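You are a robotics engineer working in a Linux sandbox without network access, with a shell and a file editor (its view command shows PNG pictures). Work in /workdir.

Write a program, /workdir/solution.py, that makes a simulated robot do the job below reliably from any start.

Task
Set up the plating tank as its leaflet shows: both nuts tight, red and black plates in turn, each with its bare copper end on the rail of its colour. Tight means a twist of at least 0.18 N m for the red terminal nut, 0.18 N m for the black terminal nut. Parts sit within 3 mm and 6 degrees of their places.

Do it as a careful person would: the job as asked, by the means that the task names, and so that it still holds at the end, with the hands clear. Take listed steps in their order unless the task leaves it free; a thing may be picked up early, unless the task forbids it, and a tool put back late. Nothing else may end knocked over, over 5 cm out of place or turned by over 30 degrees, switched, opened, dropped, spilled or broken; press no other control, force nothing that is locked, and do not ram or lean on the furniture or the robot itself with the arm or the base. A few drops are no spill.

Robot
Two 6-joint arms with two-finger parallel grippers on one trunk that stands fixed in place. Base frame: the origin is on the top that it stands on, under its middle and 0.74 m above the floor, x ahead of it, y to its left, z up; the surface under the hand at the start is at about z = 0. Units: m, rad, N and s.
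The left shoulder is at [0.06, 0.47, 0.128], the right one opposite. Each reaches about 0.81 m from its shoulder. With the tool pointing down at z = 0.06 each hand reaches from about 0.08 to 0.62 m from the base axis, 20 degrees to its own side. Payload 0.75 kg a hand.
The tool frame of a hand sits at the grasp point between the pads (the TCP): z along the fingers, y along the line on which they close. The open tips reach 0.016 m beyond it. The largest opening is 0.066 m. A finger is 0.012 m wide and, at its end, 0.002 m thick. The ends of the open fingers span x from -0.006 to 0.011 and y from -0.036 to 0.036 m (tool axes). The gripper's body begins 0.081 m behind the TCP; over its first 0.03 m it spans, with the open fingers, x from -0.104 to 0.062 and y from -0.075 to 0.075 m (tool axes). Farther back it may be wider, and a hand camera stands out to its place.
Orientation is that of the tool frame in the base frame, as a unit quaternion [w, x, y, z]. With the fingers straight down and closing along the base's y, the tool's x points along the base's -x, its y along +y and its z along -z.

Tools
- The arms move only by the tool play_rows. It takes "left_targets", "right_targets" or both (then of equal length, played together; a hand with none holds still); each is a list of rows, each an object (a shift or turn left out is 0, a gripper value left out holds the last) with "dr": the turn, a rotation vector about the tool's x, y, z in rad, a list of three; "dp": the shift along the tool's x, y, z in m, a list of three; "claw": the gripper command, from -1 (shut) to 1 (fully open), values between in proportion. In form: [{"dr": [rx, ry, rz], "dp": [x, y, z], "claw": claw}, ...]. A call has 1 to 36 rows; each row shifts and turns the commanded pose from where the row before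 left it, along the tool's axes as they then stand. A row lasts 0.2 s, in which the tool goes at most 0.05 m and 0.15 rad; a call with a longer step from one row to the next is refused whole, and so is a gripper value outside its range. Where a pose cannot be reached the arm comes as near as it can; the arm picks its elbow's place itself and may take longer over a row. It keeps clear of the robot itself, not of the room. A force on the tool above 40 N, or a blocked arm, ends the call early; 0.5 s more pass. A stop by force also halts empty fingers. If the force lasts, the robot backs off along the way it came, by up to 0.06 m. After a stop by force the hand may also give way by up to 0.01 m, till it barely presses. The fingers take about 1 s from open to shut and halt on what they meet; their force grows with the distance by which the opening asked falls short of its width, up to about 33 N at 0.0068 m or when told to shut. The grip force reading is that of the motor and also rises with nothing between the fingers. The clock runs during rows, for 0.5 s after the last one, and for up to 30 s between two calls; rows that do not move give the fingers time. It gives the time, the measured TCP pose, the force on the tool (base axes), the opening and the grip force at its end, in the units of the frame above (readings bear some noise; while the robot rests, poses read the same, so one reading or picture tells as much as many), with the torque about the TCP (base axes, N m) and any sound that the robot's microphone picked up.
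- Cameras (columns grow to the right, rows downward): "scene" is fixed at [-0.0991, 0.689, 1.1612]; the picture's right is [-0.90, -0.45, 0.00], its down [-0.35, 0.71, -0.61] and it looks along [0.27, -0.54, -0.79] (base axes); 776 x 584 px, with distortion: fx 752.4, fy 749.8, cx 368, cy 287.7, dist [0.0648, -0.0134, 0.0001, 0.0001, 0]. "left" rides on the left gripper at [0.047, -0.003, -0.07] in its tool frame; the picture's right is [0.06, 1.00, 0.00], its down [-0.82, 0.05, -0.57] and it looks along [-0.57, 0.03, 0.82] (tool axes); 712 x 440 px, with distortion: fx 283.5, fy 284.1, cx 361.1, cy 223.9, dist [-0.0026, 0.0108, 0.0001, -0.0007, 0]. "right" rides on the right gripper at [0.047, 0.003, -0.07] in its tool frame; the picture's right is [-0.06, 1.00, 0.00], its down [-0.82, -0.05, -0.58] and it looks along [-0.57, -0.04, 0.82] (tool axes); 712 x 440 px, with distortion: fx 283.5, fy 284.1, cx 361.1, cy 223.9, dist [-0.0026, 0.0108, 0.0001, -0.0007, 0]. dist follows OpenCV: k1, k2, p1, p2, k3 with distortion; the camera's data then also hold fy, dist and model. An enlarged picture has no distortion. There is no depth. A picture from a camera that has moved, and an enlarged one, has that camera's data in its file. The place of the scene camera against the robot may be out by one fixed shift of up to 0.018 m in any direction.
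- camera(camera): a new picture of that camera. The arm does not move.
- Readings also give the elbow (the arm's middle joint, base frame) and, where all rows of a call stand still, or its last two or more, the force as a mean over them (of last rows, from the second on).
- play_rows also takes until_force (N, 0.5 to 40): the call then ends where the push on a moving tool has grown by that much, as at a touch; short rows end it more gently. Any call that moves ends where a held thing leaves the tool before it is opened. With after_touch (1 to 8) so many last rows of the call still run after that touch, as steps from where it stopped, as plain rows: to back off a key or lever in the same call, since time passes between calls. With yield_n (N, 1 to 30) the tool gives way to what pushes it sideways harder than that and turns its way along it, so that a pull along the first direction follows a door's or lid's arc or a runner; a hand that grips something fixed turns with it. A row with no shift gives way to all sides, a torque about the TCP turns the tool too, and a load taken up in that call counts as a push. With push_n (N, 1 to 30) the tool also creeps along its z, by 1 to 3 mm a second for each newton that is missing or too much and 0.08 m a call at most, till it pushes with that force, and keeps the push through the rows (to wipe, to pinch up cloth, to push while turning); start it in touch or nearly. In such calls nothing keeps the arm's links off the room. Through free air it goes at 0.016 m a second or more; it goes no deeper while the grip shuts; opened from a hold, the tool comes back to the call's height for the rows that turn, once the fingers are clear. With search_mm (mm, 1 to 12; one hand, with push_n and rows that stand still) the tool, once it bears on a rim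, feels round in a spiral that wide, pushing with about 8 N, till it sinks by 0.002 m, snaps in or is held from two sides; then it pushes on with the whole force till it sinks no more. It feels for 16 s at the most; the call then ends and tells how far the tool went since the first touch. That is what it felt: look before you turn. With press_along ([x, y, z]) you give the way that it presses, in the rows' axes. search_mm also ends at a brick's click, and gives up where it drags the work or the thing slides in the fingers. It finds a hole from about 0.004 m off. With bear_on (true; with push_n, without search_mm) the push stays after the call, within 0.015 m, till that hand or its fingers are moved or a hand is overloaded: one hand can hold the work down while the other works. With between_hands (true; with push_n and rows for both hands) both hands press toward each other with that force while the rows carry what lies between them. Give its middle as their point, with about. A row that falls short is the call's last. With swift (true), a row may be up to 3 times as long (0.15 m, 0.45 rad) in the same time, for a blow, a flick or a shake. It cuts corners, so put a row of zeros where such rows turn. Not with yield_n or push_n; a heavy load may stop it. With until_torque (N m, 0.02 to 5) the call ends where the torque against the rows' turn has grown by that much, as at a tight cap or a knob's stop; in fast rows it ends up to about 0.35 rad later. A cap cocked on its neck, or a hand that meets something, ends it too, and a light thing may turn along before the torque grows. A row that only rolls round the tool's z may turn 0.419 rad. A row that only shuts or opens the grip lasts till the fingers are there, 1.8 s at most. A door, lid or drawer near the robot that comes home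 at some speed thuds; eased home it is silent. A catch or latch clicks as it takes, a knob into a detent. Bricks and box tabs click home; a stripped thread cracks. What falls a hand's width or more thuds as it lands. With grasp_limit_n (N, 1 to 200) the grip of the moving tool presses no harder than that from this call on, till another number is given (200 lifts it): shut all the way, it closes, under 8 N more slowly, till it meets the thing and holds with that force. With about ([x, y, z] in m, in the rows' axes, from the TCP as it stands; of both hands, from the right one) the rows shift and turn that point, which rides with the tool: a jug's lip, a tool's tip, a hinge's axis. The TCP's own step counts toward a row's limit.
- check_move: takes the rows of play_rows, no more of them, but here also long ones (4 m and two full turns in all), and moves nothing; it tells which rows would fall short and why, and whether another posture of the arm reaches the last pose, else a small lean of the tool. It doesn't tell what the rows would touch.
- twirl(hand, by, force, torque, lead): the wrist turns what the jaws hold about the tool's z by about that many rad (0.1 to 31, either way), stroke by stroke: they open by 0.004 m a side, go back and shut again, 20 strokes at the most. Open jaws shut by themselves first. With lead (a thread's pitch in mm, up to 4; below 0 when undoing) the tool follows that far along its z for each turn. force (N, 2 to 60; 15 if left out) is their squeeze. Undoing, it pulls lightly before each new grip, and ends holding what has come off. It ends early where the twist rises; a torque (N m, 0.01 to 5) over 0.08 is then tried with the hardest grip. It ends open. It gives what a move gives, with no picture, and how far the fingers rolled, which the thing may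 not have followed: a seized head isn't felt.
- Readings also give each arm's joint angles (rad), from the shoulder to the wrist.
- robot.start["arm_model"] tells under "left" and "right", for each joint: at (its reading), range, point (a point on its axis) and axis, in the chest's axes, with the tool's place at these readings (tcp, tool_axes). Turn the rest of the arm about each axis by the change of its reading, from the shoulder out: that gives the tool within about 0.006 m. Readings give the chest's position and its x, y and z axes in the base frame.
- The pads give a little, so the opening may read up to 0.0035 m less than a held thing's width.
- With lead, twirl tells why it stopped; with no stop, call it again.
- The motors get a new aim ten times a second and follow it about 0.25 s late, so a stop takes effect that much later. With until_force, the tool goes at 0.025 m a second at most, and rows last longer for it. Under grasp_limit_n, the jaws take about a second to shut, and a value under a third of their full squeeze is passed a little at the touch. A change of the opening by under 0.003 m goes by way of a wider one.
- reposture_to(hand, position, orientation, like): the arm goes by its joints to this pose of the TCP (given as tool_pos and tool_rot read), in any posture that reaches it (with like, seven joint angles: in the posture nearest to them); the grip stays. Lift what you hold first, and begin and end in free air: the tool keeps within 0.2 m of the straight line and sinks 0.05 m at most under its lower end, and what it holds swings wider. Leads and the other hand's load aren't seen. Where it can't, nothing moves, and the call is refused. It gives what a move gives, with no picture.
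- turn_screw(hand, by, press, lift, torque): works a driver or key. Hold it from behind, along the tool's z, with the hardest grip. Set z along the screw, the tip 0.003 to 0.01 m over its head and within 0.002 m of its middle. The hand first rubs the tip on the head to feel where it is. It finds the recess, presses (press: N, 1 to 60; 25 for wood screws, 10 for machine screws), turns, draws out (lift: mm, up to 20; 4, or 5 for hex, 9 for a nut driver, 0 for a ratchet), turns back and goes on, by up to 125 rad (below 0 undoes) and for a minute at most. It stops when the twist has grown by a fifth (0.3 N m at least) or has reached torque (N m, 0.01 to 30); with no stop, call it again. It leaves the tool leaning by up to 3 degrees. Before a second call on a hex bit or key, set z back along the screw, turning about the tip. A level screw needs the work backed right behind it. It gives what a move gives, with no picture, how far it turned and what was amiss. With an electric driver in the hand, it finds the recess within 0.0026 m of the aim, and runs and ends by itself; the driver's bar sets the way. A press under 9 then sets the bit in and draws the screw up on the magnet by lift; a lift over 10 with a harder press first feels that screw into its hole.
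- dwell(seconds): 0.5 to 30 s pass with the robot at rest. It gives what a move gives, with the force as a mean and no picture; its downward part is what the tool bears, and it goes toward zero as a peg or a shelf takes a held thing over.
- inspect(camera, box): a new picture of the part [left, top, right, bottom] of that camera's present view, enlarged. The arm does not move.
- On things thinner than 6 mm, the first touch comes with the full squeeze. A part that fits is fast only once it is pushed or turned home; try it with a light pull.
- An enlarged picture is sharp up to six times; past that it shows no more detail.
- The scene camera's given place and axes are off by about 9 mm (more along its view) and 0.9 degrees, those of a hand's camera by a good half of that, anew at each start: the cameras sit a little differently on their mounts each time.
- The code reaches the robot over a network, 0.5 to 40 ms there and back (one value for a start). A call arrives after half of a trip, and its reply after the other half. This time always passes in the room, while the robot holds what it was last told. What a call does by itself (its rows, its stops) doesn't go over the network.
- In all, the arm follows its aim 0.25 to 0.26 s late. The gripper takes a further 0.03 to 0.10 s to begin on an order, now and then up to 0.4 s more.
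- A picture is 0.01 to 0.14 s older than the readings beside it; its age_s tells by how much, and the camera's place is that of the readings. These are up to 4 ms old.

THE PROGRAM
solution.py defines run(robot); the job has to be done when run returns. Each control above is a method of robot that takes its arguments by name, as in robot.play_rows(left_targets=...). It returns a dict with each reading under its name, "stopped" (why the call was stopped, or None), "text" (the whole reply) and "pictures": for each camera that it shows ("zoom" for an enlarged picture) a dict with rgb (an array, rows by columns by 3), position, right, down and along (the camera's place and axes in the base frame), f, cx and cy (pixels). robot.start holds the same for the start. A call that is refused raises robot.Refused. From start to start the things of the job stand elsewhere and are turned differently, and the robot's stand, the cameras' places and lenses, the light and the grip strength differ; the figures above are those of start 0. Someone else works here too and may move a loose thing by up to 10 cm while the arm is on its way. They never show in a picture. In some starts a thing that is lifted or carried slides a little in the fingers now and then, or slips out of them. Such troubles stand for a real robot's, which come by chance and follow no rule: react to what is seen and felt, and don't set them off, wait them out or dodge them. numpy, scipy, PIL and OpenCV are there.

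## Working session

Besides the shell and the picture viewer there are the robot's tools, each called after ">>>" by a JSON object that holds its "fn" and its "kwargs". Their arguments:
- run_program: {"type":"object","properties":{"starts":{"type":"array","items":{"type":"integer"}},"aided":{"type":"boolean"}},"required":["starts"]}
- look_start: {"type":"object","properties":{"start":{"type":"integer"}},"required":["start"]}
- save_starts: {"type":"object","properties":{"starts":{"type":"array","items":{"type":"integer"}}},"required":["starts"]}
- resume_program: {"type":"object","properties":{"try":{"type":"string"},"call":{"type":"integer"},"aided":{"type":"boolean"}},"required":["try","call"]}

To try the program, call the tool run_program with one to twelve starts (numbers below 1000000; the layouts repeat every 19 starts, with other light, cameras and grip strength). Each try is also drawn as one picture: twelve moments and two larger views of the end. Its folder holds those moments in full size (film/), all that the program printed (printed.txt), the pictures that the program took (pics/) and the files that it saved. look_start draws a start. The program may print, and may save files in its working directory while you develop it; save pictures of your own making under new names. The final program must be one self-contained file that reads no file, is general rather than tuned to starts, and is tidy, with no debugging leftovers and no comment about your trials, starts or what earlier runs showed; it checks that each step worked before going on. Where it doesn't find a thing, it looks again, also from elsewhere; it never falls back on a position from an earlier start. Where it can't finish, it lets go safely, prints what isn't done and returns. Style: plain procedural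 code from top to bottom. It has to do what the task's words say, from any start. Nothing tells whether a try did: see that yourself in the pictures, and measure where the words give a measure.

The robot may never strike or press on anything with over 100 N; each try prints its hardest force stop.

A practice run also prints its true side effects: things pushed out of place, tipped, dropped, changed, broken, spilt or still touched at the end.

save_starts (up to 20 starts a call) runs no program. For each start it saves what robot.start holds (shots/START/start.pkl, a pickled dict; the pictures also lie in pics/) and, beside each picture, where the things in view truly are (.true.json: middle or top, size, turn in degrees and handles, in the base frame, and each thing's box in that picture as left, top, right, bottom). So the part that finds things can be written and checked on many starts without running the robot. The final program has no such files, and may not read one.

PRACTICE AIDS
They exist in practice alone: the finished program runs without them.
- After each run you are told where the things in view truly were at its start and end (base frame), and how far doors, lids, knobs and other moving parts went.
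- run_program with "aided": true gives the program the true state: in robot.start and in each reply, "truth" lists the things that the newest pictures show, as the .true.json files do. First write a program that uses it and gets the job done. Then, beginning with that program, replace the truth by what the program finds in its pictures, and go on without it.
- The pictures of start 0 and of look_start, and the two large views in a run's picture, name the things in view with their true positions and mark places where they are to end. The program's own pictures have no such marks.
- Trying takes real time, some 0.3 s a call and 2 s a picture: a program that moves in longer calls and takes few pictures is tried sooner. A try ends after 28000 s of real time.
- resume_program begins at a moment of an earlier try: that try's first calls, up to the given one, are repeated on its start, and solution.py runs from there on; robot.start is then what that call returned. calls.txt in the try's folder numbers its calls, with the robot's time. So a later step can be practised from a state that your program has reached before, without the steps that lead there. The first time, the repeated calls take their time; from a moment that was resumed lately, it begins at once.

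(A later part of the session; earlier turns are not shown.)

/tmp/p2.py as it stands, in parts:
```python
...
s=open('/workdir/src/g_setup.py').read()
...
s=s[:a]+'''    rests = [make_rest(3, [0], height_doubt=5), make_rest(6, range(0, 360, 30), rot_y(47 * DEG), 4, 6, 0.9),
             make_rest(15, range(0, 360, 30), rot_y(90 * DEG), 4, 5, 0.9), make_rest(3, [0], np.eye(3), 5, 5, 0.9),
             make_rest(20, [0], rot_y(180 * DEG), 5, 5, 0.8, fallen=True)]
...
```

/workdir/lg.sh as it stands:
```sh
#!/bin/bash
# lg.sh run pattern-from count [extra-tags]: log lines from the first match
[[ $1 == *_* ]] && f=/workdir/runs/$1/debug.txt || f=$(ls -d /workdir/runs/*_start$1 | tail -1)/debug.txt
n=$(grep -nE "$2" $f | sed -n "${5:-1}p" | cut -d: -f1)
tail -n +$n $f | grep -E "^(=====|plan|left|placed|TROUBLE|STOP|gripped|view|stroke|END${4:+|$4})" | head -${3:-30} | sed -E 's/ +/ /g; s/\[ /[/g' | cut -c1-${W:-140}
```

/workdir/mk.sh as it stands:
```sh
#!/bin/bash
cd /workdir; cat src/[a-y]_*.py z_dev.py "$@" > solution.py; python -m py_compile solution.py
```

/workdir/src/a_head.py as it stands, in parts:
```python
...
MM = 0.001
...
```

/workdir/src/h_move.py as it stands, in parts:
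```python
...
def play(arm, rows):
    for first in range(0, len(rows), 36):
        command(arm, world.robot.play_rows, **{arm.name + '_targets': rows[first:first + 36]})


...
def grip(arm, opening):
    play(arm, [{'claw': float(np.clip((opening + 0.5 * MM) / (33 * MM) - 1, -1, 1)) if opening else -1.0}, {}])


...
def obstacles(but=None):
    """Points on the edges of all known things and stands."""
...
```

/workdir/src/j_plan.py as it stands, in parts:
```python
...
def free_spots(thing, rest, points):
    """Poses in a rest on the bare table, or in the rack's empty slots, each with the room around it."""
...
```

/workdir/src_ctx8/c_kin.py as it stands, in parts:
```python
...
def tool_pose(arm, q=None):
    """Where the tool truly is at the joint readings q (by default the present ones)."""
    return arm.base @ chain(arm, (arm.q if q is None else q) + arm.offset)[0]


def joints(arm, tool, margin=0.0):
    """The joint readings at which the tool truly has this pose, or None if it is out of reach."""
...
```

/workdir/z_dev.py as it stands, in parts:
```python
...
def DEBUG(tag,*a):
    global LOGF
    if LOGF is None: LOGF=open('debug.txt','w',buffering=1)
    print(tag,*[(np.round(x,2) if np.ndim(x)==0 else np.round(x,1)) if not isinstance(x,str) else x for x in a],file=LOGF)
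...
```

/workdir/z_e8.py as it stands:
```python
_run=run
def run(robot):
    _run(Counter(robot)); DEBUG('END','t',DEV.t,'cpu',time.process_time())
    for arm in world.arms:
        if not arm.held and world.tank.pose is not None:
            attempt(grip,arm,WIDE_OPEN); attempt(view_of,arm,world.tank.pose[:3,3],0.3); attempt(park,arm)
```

```bash
cd /workdir && cat > z_drop.py <<'E'
# practice only: let things go once, to try the recovery
STEPS = ['sparger', 'rail', 'heater', 'probe', 'thermometer', 'black plate']
DROPPED=set(); _rise=rise; _travel=travel
def DROP(arm):
    DROPPED.add(arm.held.name); DEBUG('===== DROP',arm.held.name); grip(arm,arm.opening+8*MM); play(arm,[{}]*3); grip(arm,0)
def rise(arm,height):
    _rise(arm,height)
    t=arm.held
    if t and t.name not in DROPPED and t.kind in ('sparger','rail','probe') and abs(height-t.lift)<1e-9: DROP(arm)
    if t and t.kind=='plate' and not any('plate' in n for n in DROPPED) and abs(height-t.lift)>1e-9:
        spots=[s for g,s in free_spots(t,t.rests[1],obstacles(t)) if g>0.035 and norm(s[:2,3]-arm.shoulder[:2])<0.42 and norm(s[:2,3]-arm.shoulder[:2])>0.25]
        if spots:
            T=tool_pose(arm); T[:2,3]=spots[len(spots)//2][:2,3]; q=joints(arm,T)
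            if q is not None: _travel(arm,q); DROP(arm)
E
./mk.sh z_drop.py z_e8.py
```

```text
(no output)
```

>>> {"fn": "run_program", "kwargs": {"starts": [0,4,9,13]}}

```text
start 0: the program ran to its end; ended at 2022 s after 1053 calls; force stops 0; side effects: none; picture: runs/028_start0/film.png
truly, at the start (base frame, m): plating tank middle [0.268, -0.053, 0.054], turned -153.0 degrees; air sparger middle [0.319, 0.217, 0.069], turned 0.0 degrees; red bus rail middle [0.369, 0.367, 0.016], turned -159.0 degrees; black bus rail middle [0.355, 0.287, 0.023], turned 0.0 degrees; anode plate middle [0.365, -0.237, 0.062], turned -114.0 degrees; cathode plate middle [0.312, -0.354, 0.062], turned -114.0 degrees; anode plate middle [0.351, -0.266, 0.062], turned -114.0 degrees; cathode plate middle [0.299, -0.383, 0.062], turned -114.0 degrees; anode plate middle [0.338, -0.295, 0.062], turned -114.0 degrees; cathode plate middle [0.286, -0.412, 0.062], turned -114.0 degrees; anode plate middle [0.325, -0.325, 0.062], turned -114.0 degrees; immersion heater middle [0.395, 0.145, 0.053], turned -90.0 degrees; stem thermometer middle [0.34, 0.145, 0.053], turned -90.0 degrees; reference probe middle [0.29, 0.145, 0.053], turned -90.0 degrees; red terminal nut middle [0.468, 0.112, 0.009], turned 66.0 degrees; black terminal nut middle [0.53, 0.209, 0.009], turned -104.0 degrees
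truly, at the end (base frame, m): plating tank middle [0.268, -0.053, 0.054], turned -153.0 degrees; air sparger middle [0.269, -0.053, 0.077], turned -153.0 degrees; red bus rail middle [0.291, -0.098, 0.103], turned 27.0 degrees; black bus rail middle [0.246, -0.009, 0.103], turned -153.0 degrees; anode plate middle [0.364, -0.237, 0.062], turned -114.0 degrees; cathode plate middle [0.312, -0.031, 0.081], turned 27.0 degrees; anode plate middle [0.351, -0.266, 0.062], turned -114.0 degrees; cathode plate middle [0.225, -0.074, 0.081], turned 27.0 degrees; anode plate middle [0.338, -0.295, 0.062], turned -114.0 degrees; cathode plate middle [0.269, -0.053, 0.081], turned 27.0 degrees; anode plate middle [0.325, -0.325, 0.062], turned -114.0 degrees; immersion heater middle [0.363, -0.006, 0.081], turned -36.0 degrees; stem thermometer middle [0.164, -0.085, 0.081], turned 117.0 degrees; reference probe middle [0.181, -0.118, 0.081], turned 13.0 degrees; red terminal nut middle [0.468, 0.112, 0.009], turned 66.0 degrees; black terminal nut middle [0.53, 0.209, 0.009], turned -104.0 degrees
Trouble: the sparger is not where it was.
Trouble: the sparger has slipped out of the fingers.
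Trouble: the sparger is not where it was.
Trouble: the black rail has slipped out of the fingers.
Trouble: the red rail has slipped out of the fingers.
Trouble: the heater has slipped out of the fingers.
The heater is not to be seen.
Trouble: the probe has slipped out of the fingers.
Trouble: the thermometer has slipped out of the fingers.
Trouble: the black plate 3 has slipped out of the fingers.
Not done: red plate 1, red plate 2, red plate 3, red plate 4, red nut, black nut.

start 4: the program ran to its end; ended at 2597 s after 1218 calls; force stops 0; side effects: none; picture: runs/028_start4/film.png
truly, at the start (base frame, m): plating tank middle [0.328, 0.19, 0.054], turned 17.0 degrees; air sparger middle [0.31, 0.411, 0.069], turned 2.0 degrees; red bus rail middle [0.459, 0.508, 0.017], turned 176.0 degrees; black bus rail middle [0.287, 0.597, 0.007], turned -176.0 degrees; anode plate middle [0.27, -0.043, 0.062], turned -94.0 degrees; cathode plate middle [0.261, -0.17, 0.062], turned -94.0 degrees; anode plate middle [0.268, -0.075, 0.062], turned -94.0 degrees; cathode plate middle [0.259, -0.202, 0.062], turned -94.0 degrees; anode plate middle [0.266, -0.107, 0.062], turned -94.0 degrees; cathode plate middle [0.256, -0.234, 0.062], turned -94.0 degrees; anode plate middle [0.263, -0.139, 0.062], turned -94.0 degrees; immersion heater middle [0.389, 0.342, 0.053], turned -88.0 degrees; stem thermometer middle [0.334, 0.34, 0.053], turned -88.0 degrees; reference probe middle [0.284, 0.338, 0.053], turned -88.0 degrees; red terminal nut middle [0.227, 0.488, 0.017], turned -166.0 degrees; black terminal nut middle [0.542, 0.452, 0.009], turned 57.0 degrees
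truly, at the end (base frame, m): plating tank middle [0.328, 0.19, 0.054], turned 17.0 degrees; air sparger middle [0.327, 0.189, 0.077], turned 17.0 degrees; red bus rail middle [0.313, 0.237, 0.103], turned -163.0 degrees; black bus rail middle [0.342, 0.142, 0.103], turned 17.0 degrees; anode plate middle [0.27, -0.042, 0.062], turned -94.0 degrees; cathode plate middle [0.115, 0.067, 0.003], turned -96.0 degrees; anode plate middle [0.268, -0.074, 0.062], turned -94.0 degrees; cathode plate middle [0.281, 0.176, 0.081], turned -163.0 degrees; anode plate middle [0.266, -0.106, 0.062], turned -94.0 degrees; cathode plate middle [0.327, 0.189, 0.081], turned -163.0 degrees; anode plate middle [0.263, -0.138, 0.062], turned -94.0 degrees; immersion heater middle [0.226, 0.158, 0.081], turned -91.0 degrees; stem thermometer middle [0.435, 0.204, 0.081], turned -19.0 degrees; reference probe middle [0.426, 0.238, 0.081], turned 144.0 degrees; red terminal nut middle [0.227, 0.488, 0.017], turned -166.0 degrees; black terminal nut middle [0.542, 0.452, 0.009], turned 57.0 degrees
Trouble: the sparger has slipped out of the fingers.
Trouble: the sparger is not where it was.
Trouble: the sparger is not where it was.
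Trouble: the sparger is not where it was.
Trouble: the red rail has slipped out of the fingers.
Trouble: the black rail has slipped out of the fingers.
Trouble: the heater has slipped out of the fingers.
Trouble: the probe has slipped out of the fingers.
Trouble: the thermometer has slipped out of the fingers.
Trouble: the black plate 3 has slipped out of the fingers.
Trouble: no arm can bring the black plate 3 to its place.
Trouble: no arm can bring the black plate 3 to its place.
Trouble: no arm can bring the black plate 3 to its place.
Trouble: no arm can bring the black plate 3 to its place.
The black plate 3 is not to be seen.
Not done: red plate 1, red plate 2, red plate 3, red plate 4, black plate 3, red nut, black nut.

start 9: the program ran to its end; ended at 2441 s after 1461 calls; force stops 0; side effects: pt cathode is still touched; picture: runs/028_start9/film.png
truly, at the start (base frame, m): plating tank middle [0.362, 0.05, 0.054], turned 105.0 degrees; air sparger middle [0.319, 0.317, 0.069], turned 0.0 degrees; red bus rail middle [0.381, 0.492, 0.007], turned 11.0 degrees; black bus rail middle [0.388, 0.409, 0.023], turned 164.0 degrees; anode plate middle [0.24, -0.14, 0.062], turned -85.0 degrees; cathode plate middle [0.251, -0.268, 0.062], turned -85.0 degrees; anode plate middle [0.242, -0.172, 0.062], turned -85.0 degrees; cathode plate middle [0.254, -0.299, 0.062], turned -85.0 degrees; anode plate middle [0.245, -0.204, 0.062], turned -85.0 degrees; cathode plate middle [0.257, -0.331, 0.062], turned -85.0 degrees; anode plate middle [0.248, -0.236, 0.062], turned -85.0 degrees; immersion heater middle [0.395, 0.245, 0.053], turned -90.0 degrees; stem thermometer middle [0.34, 0.245, 0.053], turned -90.0 degrees; reference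 probe middle [0.29, 0.245, 0.053], turned -90.0 degrees; red terminal nut middle [0.492, 0.068, 0.009], turned 36.0 degrees; black terminal nut middle [0.213, 0.158, 0.009], turned 29.0 degrees
truly, at the end (base frame, m): plating tank middle [0.362, 0.05, 0.054], turned 105.0 degrees; air sparger middle [0.363, 0.05, 0.077], turned 105.0 degrees; red bus rail middle [0.314, 0.037, 0.103], turned 105.0 degrees; black bus rail middle [0.41, 0.064, 0.103], turned -75.0 degrees; anode plate middle [0.252, -0.146, 0.062], turned -75.0 degrees; cathode plate middle [0.375, 0.004, 0.081], turned -74.0 degrees; anode plate middle [0.26, -0.177, 0.062], turned -75.0 degrees; cathode plate middle [0.363, 0.051, 0.081], turned -75.0 degrees; anode plate middle [0.269, -0.208, 0.062], turned -75.0 degrees; cathode plate middle [0.318, -0.468, 0.347], turned -92.0 degrees; anode plate middle [0.277, -0.239, 0.062], turned -75.0 degrees; immersion heater middle [0.391, -0.053, 0.081], turned 166.0 degrees; stem thermometer middle [0.352, 0.158, 0.081], turned 76.0 degrees; reference probe middle [0.317, 0.148, 0.081], turned 132.0 degrees; red terminal nut middle [0.492, 0.068, 0.009], turned 36.0 degrees; black terminal nut middle [0.213, 0.158, 0.009], turned 29.0 degrees
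Trouble: the sparger has slipped out of the fingers.
Trouble: the sparger is not where it was.
Trouble: the sparger is not where it was.
Trouble: the left arm was stopped (stopped in row 1 (left hand): the held thing left the tool; the commanded pose is now the measured one).
Trouble: the sparger does not go in.
Trouble: the black rail has slipped out of the fingers.
Trouble: the red rail has slipped out of the fingers.
Trouble: the heater has slipped out of the fingers.
Trouble: the probe has slipped out of the fingers.
Trouble: the thermometer has slipped out of the fingers.
Trouble: the black plate 1 has slipped out of the fingers.
Trouble: the black plate 1 has slid in the fingers.
Trouble: the black plate 1 has slid in the fingers.
Trouble: the black plate 1 does not show in the fingers as it should.
Trouble: the black plate 1 does not show in the fingers as it should.
Trouble: the black plate 1 does not show in the fingers as it should.
Trouble: the black plate 1 does not show in the fingers as it should.
Trouble: the black plate 1 does not show in the fingers as it should.
Trouble: the black plate 1 does not show in the fingers as it should.
Trouble: the black plate 1 does not show in the fingers as it should.
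Not done: red plate 1, red plate 2, red plate 3, red plate 4, black plate 1, red nut, black nut.

start 13: the program ran to its end; ended at 2229 s after 1025 calls; force stops 0; side effects: none; picture: runs/028_start13/film.png
truly, at the start (base frame, m): plating tank middle [0.352, -0.048, 0.054], turned 163.0 degrees; air sparger middle [0.319, 0.217, 0.069], turned 0.0 degrees; red bus rail middle [0.304, 0.329, 0.023], turned -12.0 degrees; black bus rail middle [0.307, 0.413, 0.007], turned -165.0 degrees; anode plate middle [0.347, -0.24, 0.062], turned -120.0 degrees; cathode plate middle [0.283, -0.351, 0.062], turned -120.0 degrees; anode plate middle [0.331, -0.268, 0.062], turned -120.0 degrees; cathode plate middle [0.267, -0.379, 0.062], turned -120.0 degrees; anode plate middle [0.315, -0.296, 0.062], turned -120.0 degrees; cathode plate middle [0.251, -0.407, 0.062], turned -120.0 degrees; anode plate middle [0.299, -0.323, 0.062], turned -120.0 degrees; immersion heater middle [0.395, 0.145, 0.053], turned -90.0 degrees; stem thermometer middle [0.34, 0.145, 0.053], turned -90.0 degrees; reference probe middle [0.29, 0.145, 0.053], turned -90.0 degrees; red terminal nut middle [0.55, 0.252, 0.009], turned 179.0 degrees; black terminal nut middle [0.465, 0.363, 0.009], turned 76.0 degrees
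truly, at the end (base frame, m): plating tank middle [0.352, -0.048, 0.054], turned 163.0 degrees; air sparger middle [0.353, -0.049, 0.077], turned 163.0 degrees; red bus rail middle [0.338, -0.095, 0.103], turned 163.0 degrees; black bus rail middle [0.367, -0.001, 0.104], turned -17.0 degrees; anode plate middle [0.347, -0.24, 0.062], turned -120.0 degrees; cathode plate middle [0.353, -0.047, 0.082], turned -17.0 degrees; anode plate middle [0.331, -0.268, 0.062], turned -120.0 degrees; cathode plate middle [0.183, -0.149, 0.003], turned -120.0 degrees; anode plate middle [0.315, -0.296, 0.062], turned -120.0 degrees; cathode plate middle [0.307, -0.033, 0.082], turned -17.0 degrees; anode plate middle [0.299, -0.324, 0.062], turned -120.0 degrees; immersion heater middle [0.455, -0.078, 0.081], turned 174.0 degrees; stem thermometer middle [0.255, 0.0, 0.081], turned 103.0 degrees; reference probe middle [0.245, -0.034, 0.081], turned -1.0 degrees; red terminal nut middle [0.55, 0.252, 0.009], turned 179.0 degrees; black terminal nut middle [0.465, 0.363, 0.009], turned 76.0 degrees
Trouble: the sparger has slipped out of the fingers.
Trouble: the red rail has slipped out of the fingers.
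Trouble: the black rail has slipped out of the fingers.
Trouble: the heater has slipped out of the fingers.
Trouble: the probe has slipped out of the fingers.
Trouble: the thermometer has slipped out of the fingers.
Trouble: the black plate 3 has slipped out of the fingers.
Trouble: no arm can bring the black plate 3 to its place.
Trouble: no arm can bring the black plate 3 to its place.
Trouble: no arm can bring the black plate 3 to its place.
Trouble: no arm can bring the black plate 3 to its place.
Trouble: no arm can bring the black plate 3 to its place.
Trouble: no arm can bring the black plate 3 to its place.
Not done: red plate 1, red plate 2, red plate 3, red plate 4, black plate 3, red nut, black nut.
```

```bash
cd /workdir && export OMP_NUM_THREADS=1 OPENBLAS_NUM_THREADS=1; W=135 ./lg.sh 028_start4 '===== DROP sparger' 110 'sight sparger|found|track sparger' | grep -vE "^view .*[0-9]{3}\.[0-9]?\]$" | head -50; W=135 ./lg.sh 028_start9 '===== DROP black plate' 90 'slid|found' | grep -vE "^view .* 3[0-9]{2}\.[0-9]?\]$"| head -50
```

```text
===== DROP sparger
view 15 left call 61 [219.3 405.9 266. ]
TROUBLE the sparger has slipped out of the fingers
view 20 right call 77 [280.4 -54.2 342. ]
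track sparger left 0.51 0.11 7.94 [-6. 4. 1. 1. 15. -16.] [3. 3. 3. 37. 37. 37.]
track sparger left 0.44 0.44 30.55 [-4. -0. 14. -12. -12. 3.] [3. 3. 3. 37. 37. 37.]
track sparger left 0.44 0.24 18.12 [6. 10. -3. -29. 5. -0.] [3. 3. 3. 37. 37. 37.]
track sparger right 0.49 0.2 18.82 [-7. -9. -3. 25. -24. -10.] [3. 3. 3. 37. 37. 37.]
track sparger right 0.56 0.32 12.63 [-2. 4. 5. 30. 1. -2.] [2. 2. 2. 33. 23. 11.]
track sparger left 0.52 0.57 17.46 [-1. -1. 9. 15. 11. 9.] [2. 2. 2. 33. 23. 12.]
===== sparger call 93 t 265.4 cpu 26.88
plan sparger left 8 255 0.35 direct
sight sparger 0 0.4 0.35 0.35 16.97 [-3.3 6.7 1.2 1.4 -3.2 1.8] [2. 2. 2. 33. 23. 12.]
sight sparger 1 0.4 0.35 0.35 8.9 [-3.4 6.7 1.5 -6.5 -1.9 2.3] [3. 3. 2. 33. 23. 21.]
sight sparger 2 0.48 0.5 0.5 10.72 [6.7 11.2 3.8 -29.7 -7.8 2.7] [5. 5. 3. 35. 26. 54.]
TROUBLE the sparger is not where it was
view 28 left call 103 [280.3 184.5 357. ]
view 29 left call 105 [301.6 354.1 367. ]
track sparger left 0.36 0.31 3.98 [-2. -2. 4. -0. -13. 26.] [3. 3. 3. 37. 37. 37.]
track sparger left 0.57 0.39 3.73 [-1. -5. 1. -12. 9. -2.] [3. 3. 3. 37. 37. 37.]
track sparger right 0.59 0.31 9.26 [0. 5. 4. 1. -7. 2.] [2. 2. 2. 20. 20. 12.]
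track sparger right 0.55 0.38 15.95 [4. 3. 5. 15. -29. 9.] [2. 2. 2. 20. 20. 11.]
track sparger left 0.42 0.42 3.97 [-0. -1. 4. 7. -14. 5.] [2. 2. 2. 20. 20. 11.]
===== sparger call 128 t 393.9 cpu 38.21
plan sparger left -8 105 0.38 direct
view 37 left call 131 [244.8 161.4 223. ]
sight sparger 0 0.51 0.34 0.34 7.53 [2.4 2.5 2.6 0.1 -23.6 4.4] [2. 2. 2. 20. 20. 12.]
sight sparger 1 0.54 0.36 0.36 5.24 [2.7 2.7 3. -5.5 -15.1 0.4] [3. 3. 2. 20. 21. 21.]
sight sparger 2 0.55 0.37 0.37 3.4 [2.7 2.8 3.5 -10.1 -9. -3. ] [5. 5. 2. 24. 24. 54.]
TROUBLE the sparger is not where it was
view 40 left call 139 [292.6 397.4 364. ]
view 44 right call 151 [291.5 -391.1 359. ]
track sparger left 0.36 0.03 0.98 [-0. -1. 0. -2. -31. 14.] [3. 3. 3. 37. 37. 37.]
track sparger left 0.35 0.33 9.47 [6. -3. 4. -5. -24. 4.] [3. 3. 3. 37. 37. 37.]
track sparger left 0.87 0.39 21.39 [8. 10. -1. -19. -20. 7.] [3. 3. 3. 37. 37. 37.]
track sparger right 0.57 0.42 4.77 [1. -4. -1. -8. -1. -6.] [2. 2. 2. 34. 24. 11.]
track sparger left 0.41 0.43 8.17 [-0. -0. 6. -26. 8. -2.] [2. 2. 2. 34. 23. 10.]
===== sparger call 162 t 516.1 cpu 45.88
plan sparger left -8 90 0.44 direct
sight sparger 0 0.26 0.14 0.14 4.64 [-3. -0.3 1.6 13.4 -15.8 3.9] [2. 2. 2. 34. 23. 11.]
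sight sparger 1 0.44 0.39 0.39 26.6 [1.8 -13.2 3.7 -31. 22.1 -11.9] [3. 3. 2. 34. 24. 20.]
sight sparger 2 0.52 0.55 0.55 9.28 [-3.6 -14.4 2.1 16.5 -18.3 7.8] [5. 5. 2. 37. 27. 54.]
TROUBLE the sparger is not where it was
view 51 left call 173 [284.8 399.7 372. ]
view 53 right call 181 [257.9 -46.6 344. ]
track sparger left 0.76 0.47 8.63 [-6. 5. 0. -11. -32. -16.] [3. 3. 3. 37. 37. 37.]
track sparger left 0.45 0.45 14.65 [3. -1. 9. -12. -42. 7.] [3. 3. 3. 37. 37. 37.]
track sparger left 0.55 0.19 25.16 [0. 13. -7. -47. 33. 44.] [3. 3. 3. 37. 37. 37.]
track sparger right 0.7 0.57 16.64 [1. 1. 8. -58. -70. -30.] [3. 3. 3. 37. 37. 37.]
track sparger left 0.31 0.35 21.3 [7. 9. 3. 5. -31. 33.] [3. 3. 3. 37. 37. 37.]
===== DROP black plate 1
view 201 right call 1088 [359.2 -495.2 248.3]
TROUBLE the black plate 1 has slipped out of the fingers
found black plate 1 0.85 0.96 0.37
===== black plate 3 call 1120 t 2025.2 cpu 137.34
plan black plate 3 right 32 90 3.73 direct
view 212 right call 1125 [255.5 -304.5 193.3]
view 213 right call 1127 [254.6 -304.7 161.3]
view 214 right call 1129 [255.3 -304.3 131.5]
gripped black plate 3 31.3 31.6 [0.8 -1.3 -0.4 5.1 2.5 -0.6] 30.5
view 215 right call 1142 [251.1 -303.8 244.8]
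slid [-0.1 0.2 0.1 -4.4 -10.7 -0.5]
view 216 right call 1144 [358.1 46.9 242.6]
slid [-0.3 0.2 0.1 -4.7 -4.8 -0.3]
view 217 right call 1147 [360.1 48. 203.6]
slid [-0.3 0.2 0.1 -4.6 -3. -0. ]
view 218 right call 1165 [360. 48.7 140.7]
slid [-0.3 0.2 0.1 -3.7 0.7 -0.3]
view 219 right call 1169 [360.3 48. 141.9]
slid [-0.3 0.2 0.1 -3.3 3. -0.6]
left black plate 3 -0.14 [0.9 0.3 0. 7.8 -1.6 -5.7]
view 220 right call 1180 [361.6 48.1 183.7]
placed black plate 3 0.82 0.45 [0.8 0.3 0. 6. 4.1 -3.1]
===== black plate 2 call 1181 t 2111.4 cpu 139.58
plan black plate 2 right 16 0 1.79 direct
view 221 right call 1186 [244.4 -265.1 191.6]
view 222 right call 1188 [245.2 -265.1 162.5]
view 223 right call 1190 [245.8 -266.8 133.2]
gripped black plate 2 7.5 7.9 [-0.2 -0.7 -0.6 2.2 -4.3 -1.3] 30.1
view 224 right call 1201 [244.7 -266.7 244.1]
slid [0.7 0.4 0.4 14.9 2.7 9.3]
view 225 right call 1203 [364.7 7.8 223.8]
slid [0.7 0.4 0.3 13. 2.4 8.6]
view 226 right call 1212 [366.3 8. 203.9]
slid [0.7 0.3 0.2 14.4 4. 15.4]
view 227 right call 1219 [366.1 7.5 201.2]
slid [0.6 0.3 0.2 14.5 4.1 15.6]
view 228 right call 1224 [366.6 6.8 204.1]
slid [0.7 0.4 0.2 14.9 4.4 15.6]
view 229 right call 1246 [366.8 6.9 139.9]
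slid [0.7 0.4 0.2 14.4 4. 13.6]
left black plate 2 0.75 [0. -0.3 1.2 0.6 -3.9 1.3]
view 230 right call 1257 [366.1 6.3 185.7]
placed black plate 2 0.69 0.36 [-0.3 -0.6 0.1 4.3 -2.1 4.2]
===== black plate 1 call 1258 t 2190.9 cpu 141.65
plan black plate 1 right 48 270 22.22 [250. -265.9 83.3]
view 231 right call 1261 [369.3 -595.7 169.5]
view 232 right call 1264 [370.4 -593.1 64.1]
view 233 right call 1266 [369.5 -592.1 33.7]
gripped black plate 1 31.5 31.6 [-1.8 -0.2 -0.5 0.3 -8.3 1.7] 30.0
```

```bash
cd /workdir && export OMP_NUM_THREADS=1 OPENBLAS_NUM_THREADS=1; W=135 ./lg.sh 028_start9 '===== black plate 1 call 1258' 70 'slid|line_up|sight black plate 1 0' | tail -n +9 | head -50
```

```text
gripped black plate 1 31.5 31.6 [-1.8 -0.2 -0.5 0.3 -8.3 1.7] 30.0
view 234 right call 1279 [367.2 -592.4 170.2]
sight black plate 1 0 0.95 0.16 0.2 0.08 [-0.1 0.2 -0.1 -0.6 0.6 0.3] [1. 2. 2. 37. 11. 11.]
slid [1.7 0.1 0.5 -0.3 8.8 -0.6]
view 235 right call 1282 [249.6 -280.7 243.5]
sight black plate 1 0 0.83 0.14 0.2 0.17 [-0.1 -0.1 -0.1 -0.6 -0.4 0.6] [0. 1. 1. 12. 7. 4.]
slid [1.7 0.2 0.5 0.4 9.5 -0.7]
view 236 right call 1284 [250.2 -279.5 204.4]
sight black plate 1 0 0.83 0.14 0.21 0.05 [-0.1 -0. 0. 0.4 -0.3 -0.2] [0. 1. 1. 11. 6. 4.]
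slid [1.7 0.2 0.6 0.5 9.1 -0.4]
view 237 right call 1291 [251. -279.3 187.1]
sight black plate 1 0 0.82 0.14 0.2 0.16 [-0. -0. 0.1 0.7 -1.5 -0.4] [0. 1. 1. 11. 6. 4.]
slid [1.8 0.2 0.5 1.2 8.5 0.8]
line_up black plate 1 76.0 0.43
view 238 right call 1315 [250.7 -279.2 123.5]
sight black plate 1 0 0.82 0.14 0.19 0.07 [0. 0. 0. 0.4 -0.8 -0.6] [0. 1. 1. 11. 6. 4.]
slid [1.9 0.2 0.5 1.3 8.1 1.5]
line_up black plate 1 14.0 1.06
view 239 right call 1318 [251.2 -279.5 123.9]
sight black plate 1 0 0.82 0.14 0.2 0.03 [0. 0. 0. 0.2 -0.7 -0.2] [0. 1. 1. 11. 6. 4.]
slid [1.9 0.2 0.5 1.7 7.9 2. ]
line_up black plate 1 14.0 0.35
left black plate 1 -0.24 [-2. -3.1 0.2 -23.8 10.7 -0.5]
view 240 right call 1328 [251.8 -276.1 163.5]
sight black plate 1 0 0.67 0.15 0.25 0.87 [-2. -2.6 0.1 -2.2 -1.6 2.2] [4. 3. 3. 70. 70. 70.]
===== black plate 1 call 1329 t 2267.1 cpu 143.92
plan black plate 1 right -48 180 5.32 direct
view 241 right call 1333 [255.9 -260.9 192.8]
sight black plate 1 0 0.96 0.05 0.05 0.15 [0. -0.2 -0.2 -0.4 3.1 -1. ] [1. 1. 1. 9. 11. 9.]
view 242 right call 1335 [254.6 -263.3 164.2]
sight black plate 1 0 0.95 0.08 0.08 0.38 [-0.2 0.2 0.4 1.7 0.8 -1.3] [1. 1. 1. 9. 7. 9.]
view 243 right call 1337 [255.5 -263.3 134.5]
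sight black plate 1 0 0.64 0.07 0.07 0.68 [-0. 0.3 0.1 -1.8 0.3 0.8] [1. 0. 1. 8. 5. 6.]
gripped black plate 1 7.5 7.9 [0.2 -0.3 -0.2 3. 0.5 -2.3] 29.9
view 244 right call 1348 [253.5 -265.4 239.2]
sight black plate 1 0 0.86 0.08 0.08 0.89 [0.5 0.5 -0. 1.3 -14.5 -0.7] [2. 1. 2. 11. 37. 11.]
slid [-0.3 0.3 0.3 -0.5 -14.9 1.4]
view 245 right call 1351 [337.8 101.5 239.5]
sight black plate 1 0 0.46 0.03 0.05 1.38 [0.6 0.3 0. 7.8 -6.5 3.5] [1. 0. 1. 10. 17. 6.]
slid [2.5 0.4 1.3 28. -144.2 4.4]
TROUBLE the black plate 1 has slid in the fingers
===== black plate 1 call 1352 t 2314.3 cpu 144.9
plan black plate 1 right -48 180 4.75 [253.6 -297.7 83.1]
view 246 right call 1358 [255.9 -296.8 249.3]
sight black plate 1 0 0.81 0.08 0.08 1.21 [0.4 0.2 -0.2 3.3 -7.5 9.8] [2. 0. 1. 13. 27. 9.]
slid [-0. 0.1 0.3 -8.5 -7.4 -5.2]
view 247 right call 1360 [257.3 -296.8 209.3]
sight black plate 1 0 0.83 0.08 0.08 0.13 [0.1 0.1 -0.1 1.2 -0.7 2.2] [1. 0. 1. 10. 23. 7.]
slid [-0. 0.1 0.4 -10.8 -8.1 -6. ]
view 248 right call 1364 [255.1 -296.7 190.4]
```

```bash
cd /workdir && export OMP_NUM_THREADS=1 OPENBLAS_NUM_THREADS=1; W=135 ./lg.sh 028_start9 '^view 248' 48 'slid|line_up|sight black plate 1' ; python sv.py runs/028_start9 244 245 251 254
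```

```text
view 248 right call 1364 [255.1 -296.7 190.4]
sight black plate 1 0 0.82 0.08 0.08 0.02 [-0. 0. -0. 0.6 0.3 0.3] [1. 0. 1. 8. 22. 6.]
slid [-0. 0.1 0.4 -11.4 -7.8 -5.9]
line_up black plate 1 76.0 0.64
view 249 right call 1383 [256. -296.3 128.1]
sight black plate 1 0 0.76 0.07 0.07 0.26 [-0.2 0.1 0.1 0.3 1.7 0.8] [1. 0. 1. 8. 23. 5.]
sight black plate 1 1 0.83 0.08 0.08 2.01 [-1.9 0.3 -1.5 4.5 85.7 6.8] [3. 1. 2. 29. 73. 28.]
sight black plate 1 2 0.86 0.09 0.13 2.34 [5.7 -0. -4.7 19. -28.9 32.8] [7. 2. 5. 64. 211. 63.]
slid [-1. -0.4 7.2 -46.3 -38.1 -19.7]
TROUBLE the black plate 1 has slid in the fingers
view 250 right call 1386 [258.1 -264.2 254.6]
sight black plate 1 0 0.89 0.09 0.12 0.17 [-0.2 0. 0.1 -2. 1.2 -2.1] [1. 0. 1. 8. 30. 9.]
slid [0. 0.1 -0.2 2.7 1.2 0.4]
view 251 right call 1388 [256.6 -263.6 215.5]
sight black plate 1 0 0.87 0.08 0.11 0.29 [-0.4 0.1 0.1 -0. 7.4 -2.7] [1. 0. 1. 5. 20. 6.]
slid [0.1 0.1 -0.5 4.2 8.5 2.2]
view 252 right call 1392 [257.2 -263.5 194.7]
sight black plate 1 0 0.9 0.09 0.11 0.18 [-0.3 0.1 0.1 0.9 5.5 -0.1] [1. 0. 1. 4. 19. 5.]
slid [0.2 0.1 -0.7 3.9 13.9 2.7]
line_up black plate 1 76.0 0.59
left black plate 1 25.88 [3.4 -1.2 26.2 -7.3 -11.8 -0.8]
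view 253 right call 1416 [256.8 -263.1 194.6]
sight black plate 1 0 0.35 0.04 0.04 0.01 [0. -0. 0. -0.1 -0.8 0.3] [1. 0. 1. 4. 18. 5.]
sight black plate 1 1 0.35 0.04 0.04 0.11 [0.1 0. -0.1 -0.5 -5.8 -9.1] [3. 1. 2. 28. 72. 28.]
sight black plate 1 2 0.25 0.03 0.07 4.75 [-5.7 -1.8 6.1 -10.2 296.8 17. ] [7. 2. 5. 63. 211. 63.]
slid [0.2 0.1 -0.7 3.8 13.1 2.4]
line_up black plate 1 76.0 0.97
view 254 right call 1418 [257. -263.5 194.9]
sight black plate 1 0 0.33 0.03 0.03 0.01 [0.1 -0. -0. -0.1 -1.3 0.1] [1. 0. 1. 4. 20. 5.]
sight black plate 1 1 0.33 0.03 0.03 0.43 [0.8 0.1 1. -0.2 -19.2 -7.5] [3. 1. 2. 28. 72. 28.]
sight black plate 1 2 0.34 0.03 0.03 0.48 [-1.5 0.2 2.3 6.2 77.6 -23.7] [7. 2. 5. 63. 211. 63.]
slid [0.2 0.1 -0.6 3.8 11.8 2.3]
line_up black plate 1 76.0 0.64
left black plate 1 25.48 [3. -0.7 25.7 -11.5 -6.6 0.3]
view 255 right call 1438 [257. -264.1 194.7]
sight black plate 1 0 0.25 0.03 0.03 0.24 [-0.1 -0.1 0.2 -0.1 4. 0.6] [1. 0. 1. 5. 21. 5.]
sight black plate 1 1 0.27 0.03 0.03 0.11 [-0.4 -0. 0.4 0.8 19.5 0.8] [3. 1. 2. 28. 73. 28.]
sight black plate 1 2 0.33 0.03 0.03 0.68 [-0.9 1.1 1.4 13. 96.6 4.9] [7. 2. 5. 63. 211. 63.]
TROUBLE the black plate 1 does not show in the fingers as it should
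===== black plate 1 call 1439 t 2398.9 cpu 146.84
plan black plate 1 right -48 180 5.56 [253.6 -297.7 83.1]
view 256 right call 1441 [260.7 -297.1 253.9]
sight black plate 1 0 0.18 0.02 0.02 0.06 [0. 0.1 -0. 0.1 -1.1 -0.4] [1. 0. 1. 5. 21. 5.]
sight black plate 1 1 0.26 0.03 0.03 0.04 [-0.1 -0.1 -0. -1.3 1.9 -4.4] [3. 1. 2. 28. 73. 28.]
sight black plate 1 2 0.33 0.04 0.04 1.2 [-1.5 0.3 -1.5 -14.7 -25.8 -54.1] [7. 2. 5. 63. 211. 63.]
TROUBLE the black plate 1 does not show in the fingers as it should
===== black plate 1 call 1441 t 2400.6 cpu 147.28
plan black plate 1 right -48 180 4.93 [250. -265.9 83.3]
```

View /workdir/v/a.png

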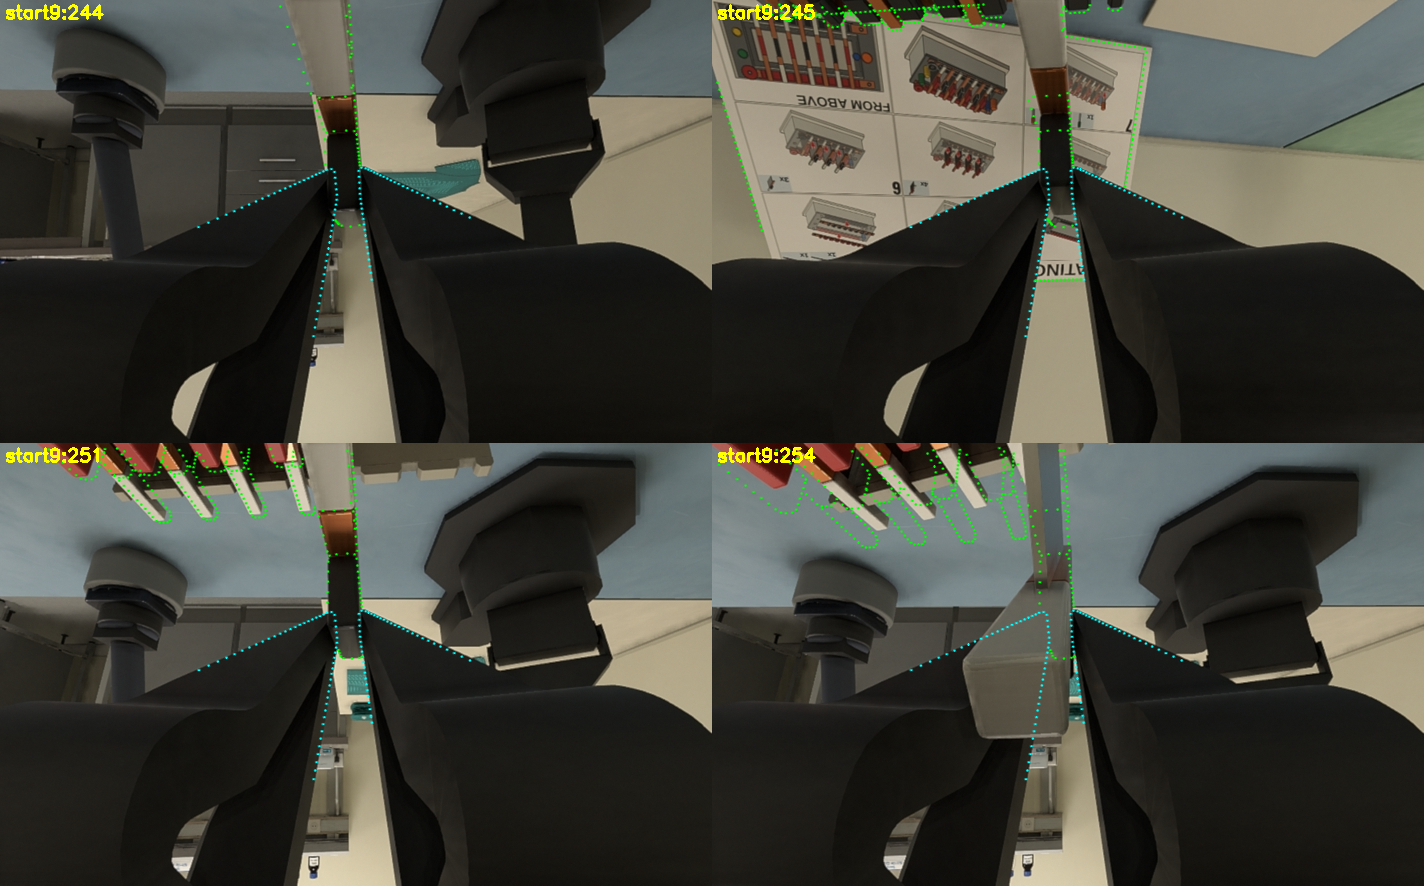

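```bash
cd /workdir && grep -HE "^plan " runs/02[247]_*/debug.txt | awk '{n=$2; i=3; while($i!="left"&&$i!="right"){n=n" "$i;i++}; l=$(i+1); if(l<=-32||l>=40){print substr($1,15,3), n, $i, l, $(i+2), $(i+3), $(i+4)}}' | sort -k1,1n | cut -c1-60 | paste - - | column -t -s$'\t'
```

```text
bash: column: command not found
```

```bash
cd /workdir && grep -HE "^plan " runs/02[247]_*/debug.txt | awk '{n=$2; i=3; while($i!="left"&&$i!="right"){n=n" "$i;i++}; l=$(i+1); if(l<=-32||l>=40){s=substr($1,15,3); print "L"s%19, s, n, $i, l, $(i+2), $(i+3), $(i+4)}}' | sort -V | cut -c1-60 | paste - - 
```

```text
L0 133 red nut right -40 255 5.25 [	L0 133 red nut right -40 255 6.97 [
L0 133 red nut right -40 270 4.9 [	L0 133 red nut right -40 270 7.0 [
L0 133 red nut right -40 270 7.57 [	L0 152 heater left -40 45 5.62 direct
L1 115 heater left -32 90 4.48 direct	L1 153 heater left -32 30 4.13 direct
L2 154 probe left -40 255 4.94 direct	L2 154 thermometer left -32 75 5.7 direct
L4 118 black plate 2 left -48 90 8.48 direct	L4 118 black plate 3 left 40 270 4.53 direct
L4 118 red plate 3 left -32 90 3.3 direct	L5 119 black plate 2 right -32 180 4.95 direct
L5 119 black plate 2 right -32 180 6.64 direct	L5 119 red plate 1 right -32 0 1.64 direct
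L5 119 red plate 4 right -32 0 1.9 direct	L5 157 black plate 2 right -32 180 5.93 direct
L5 157 black plate 3 left 40 270 5.67 direct	L5 157 red plate 3 right -32 0 1.89 direct
L5 157 red plate 4 right -32 0 1.64 direct	L6 120 black nut left -64 180 10.9 [270.
L6 120 heater left -32 60 2.76 direct	L6 120 heater left -32 60 4.4 direct
L6 158 black nut left -64 180 6.63 [165.	L6 158 heater left -32 0 4.49 direct
L8 160 black nut left 40 345 13.71 [435.	L9 123 black plate 1 left -40 90 4.38 direct
L9 123 red plate 2 left -40 270 4.27 direct	L9 123 red plate 3 right 40 180 3.17 direct
L9 123 red plate 3 right -40 0 2.78 direct	L9 123 red plate 3 right -40 0 3.3 [
L10 143 heater right -40 255 5.74 direct	L10 143 heater right -40 255 6.88 direct
L10 143 red rail right -40 180 7.09 direct	L11 125 red nut left 88 0 15.0 [435.
L12 126 thermometer left -32 15 5.78 direct	L12 164 thermometer left -32 15 5.6 direct
L13 127 heater right -40 255 6.89 direct	L13 127 sparger left 40 120 0.47 direct
L13 127 sparger left 40 120 3.79 direct	L14 128 red nut left -56 180 1.24 [135.
L14 128 red nut left -56 180 9.93 [165.	L16 130 heater right -32 255 4.39 direct
L17 169 heater right -32 255 3.71 direct	L18 132 sparger left -48 285 5.83 direct
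L18 132 sparger right -40 255 3.58 [	L18 132 sparger right -40 270 2.56 [
L18 170 heater right -32 240 4.25 direct	
```

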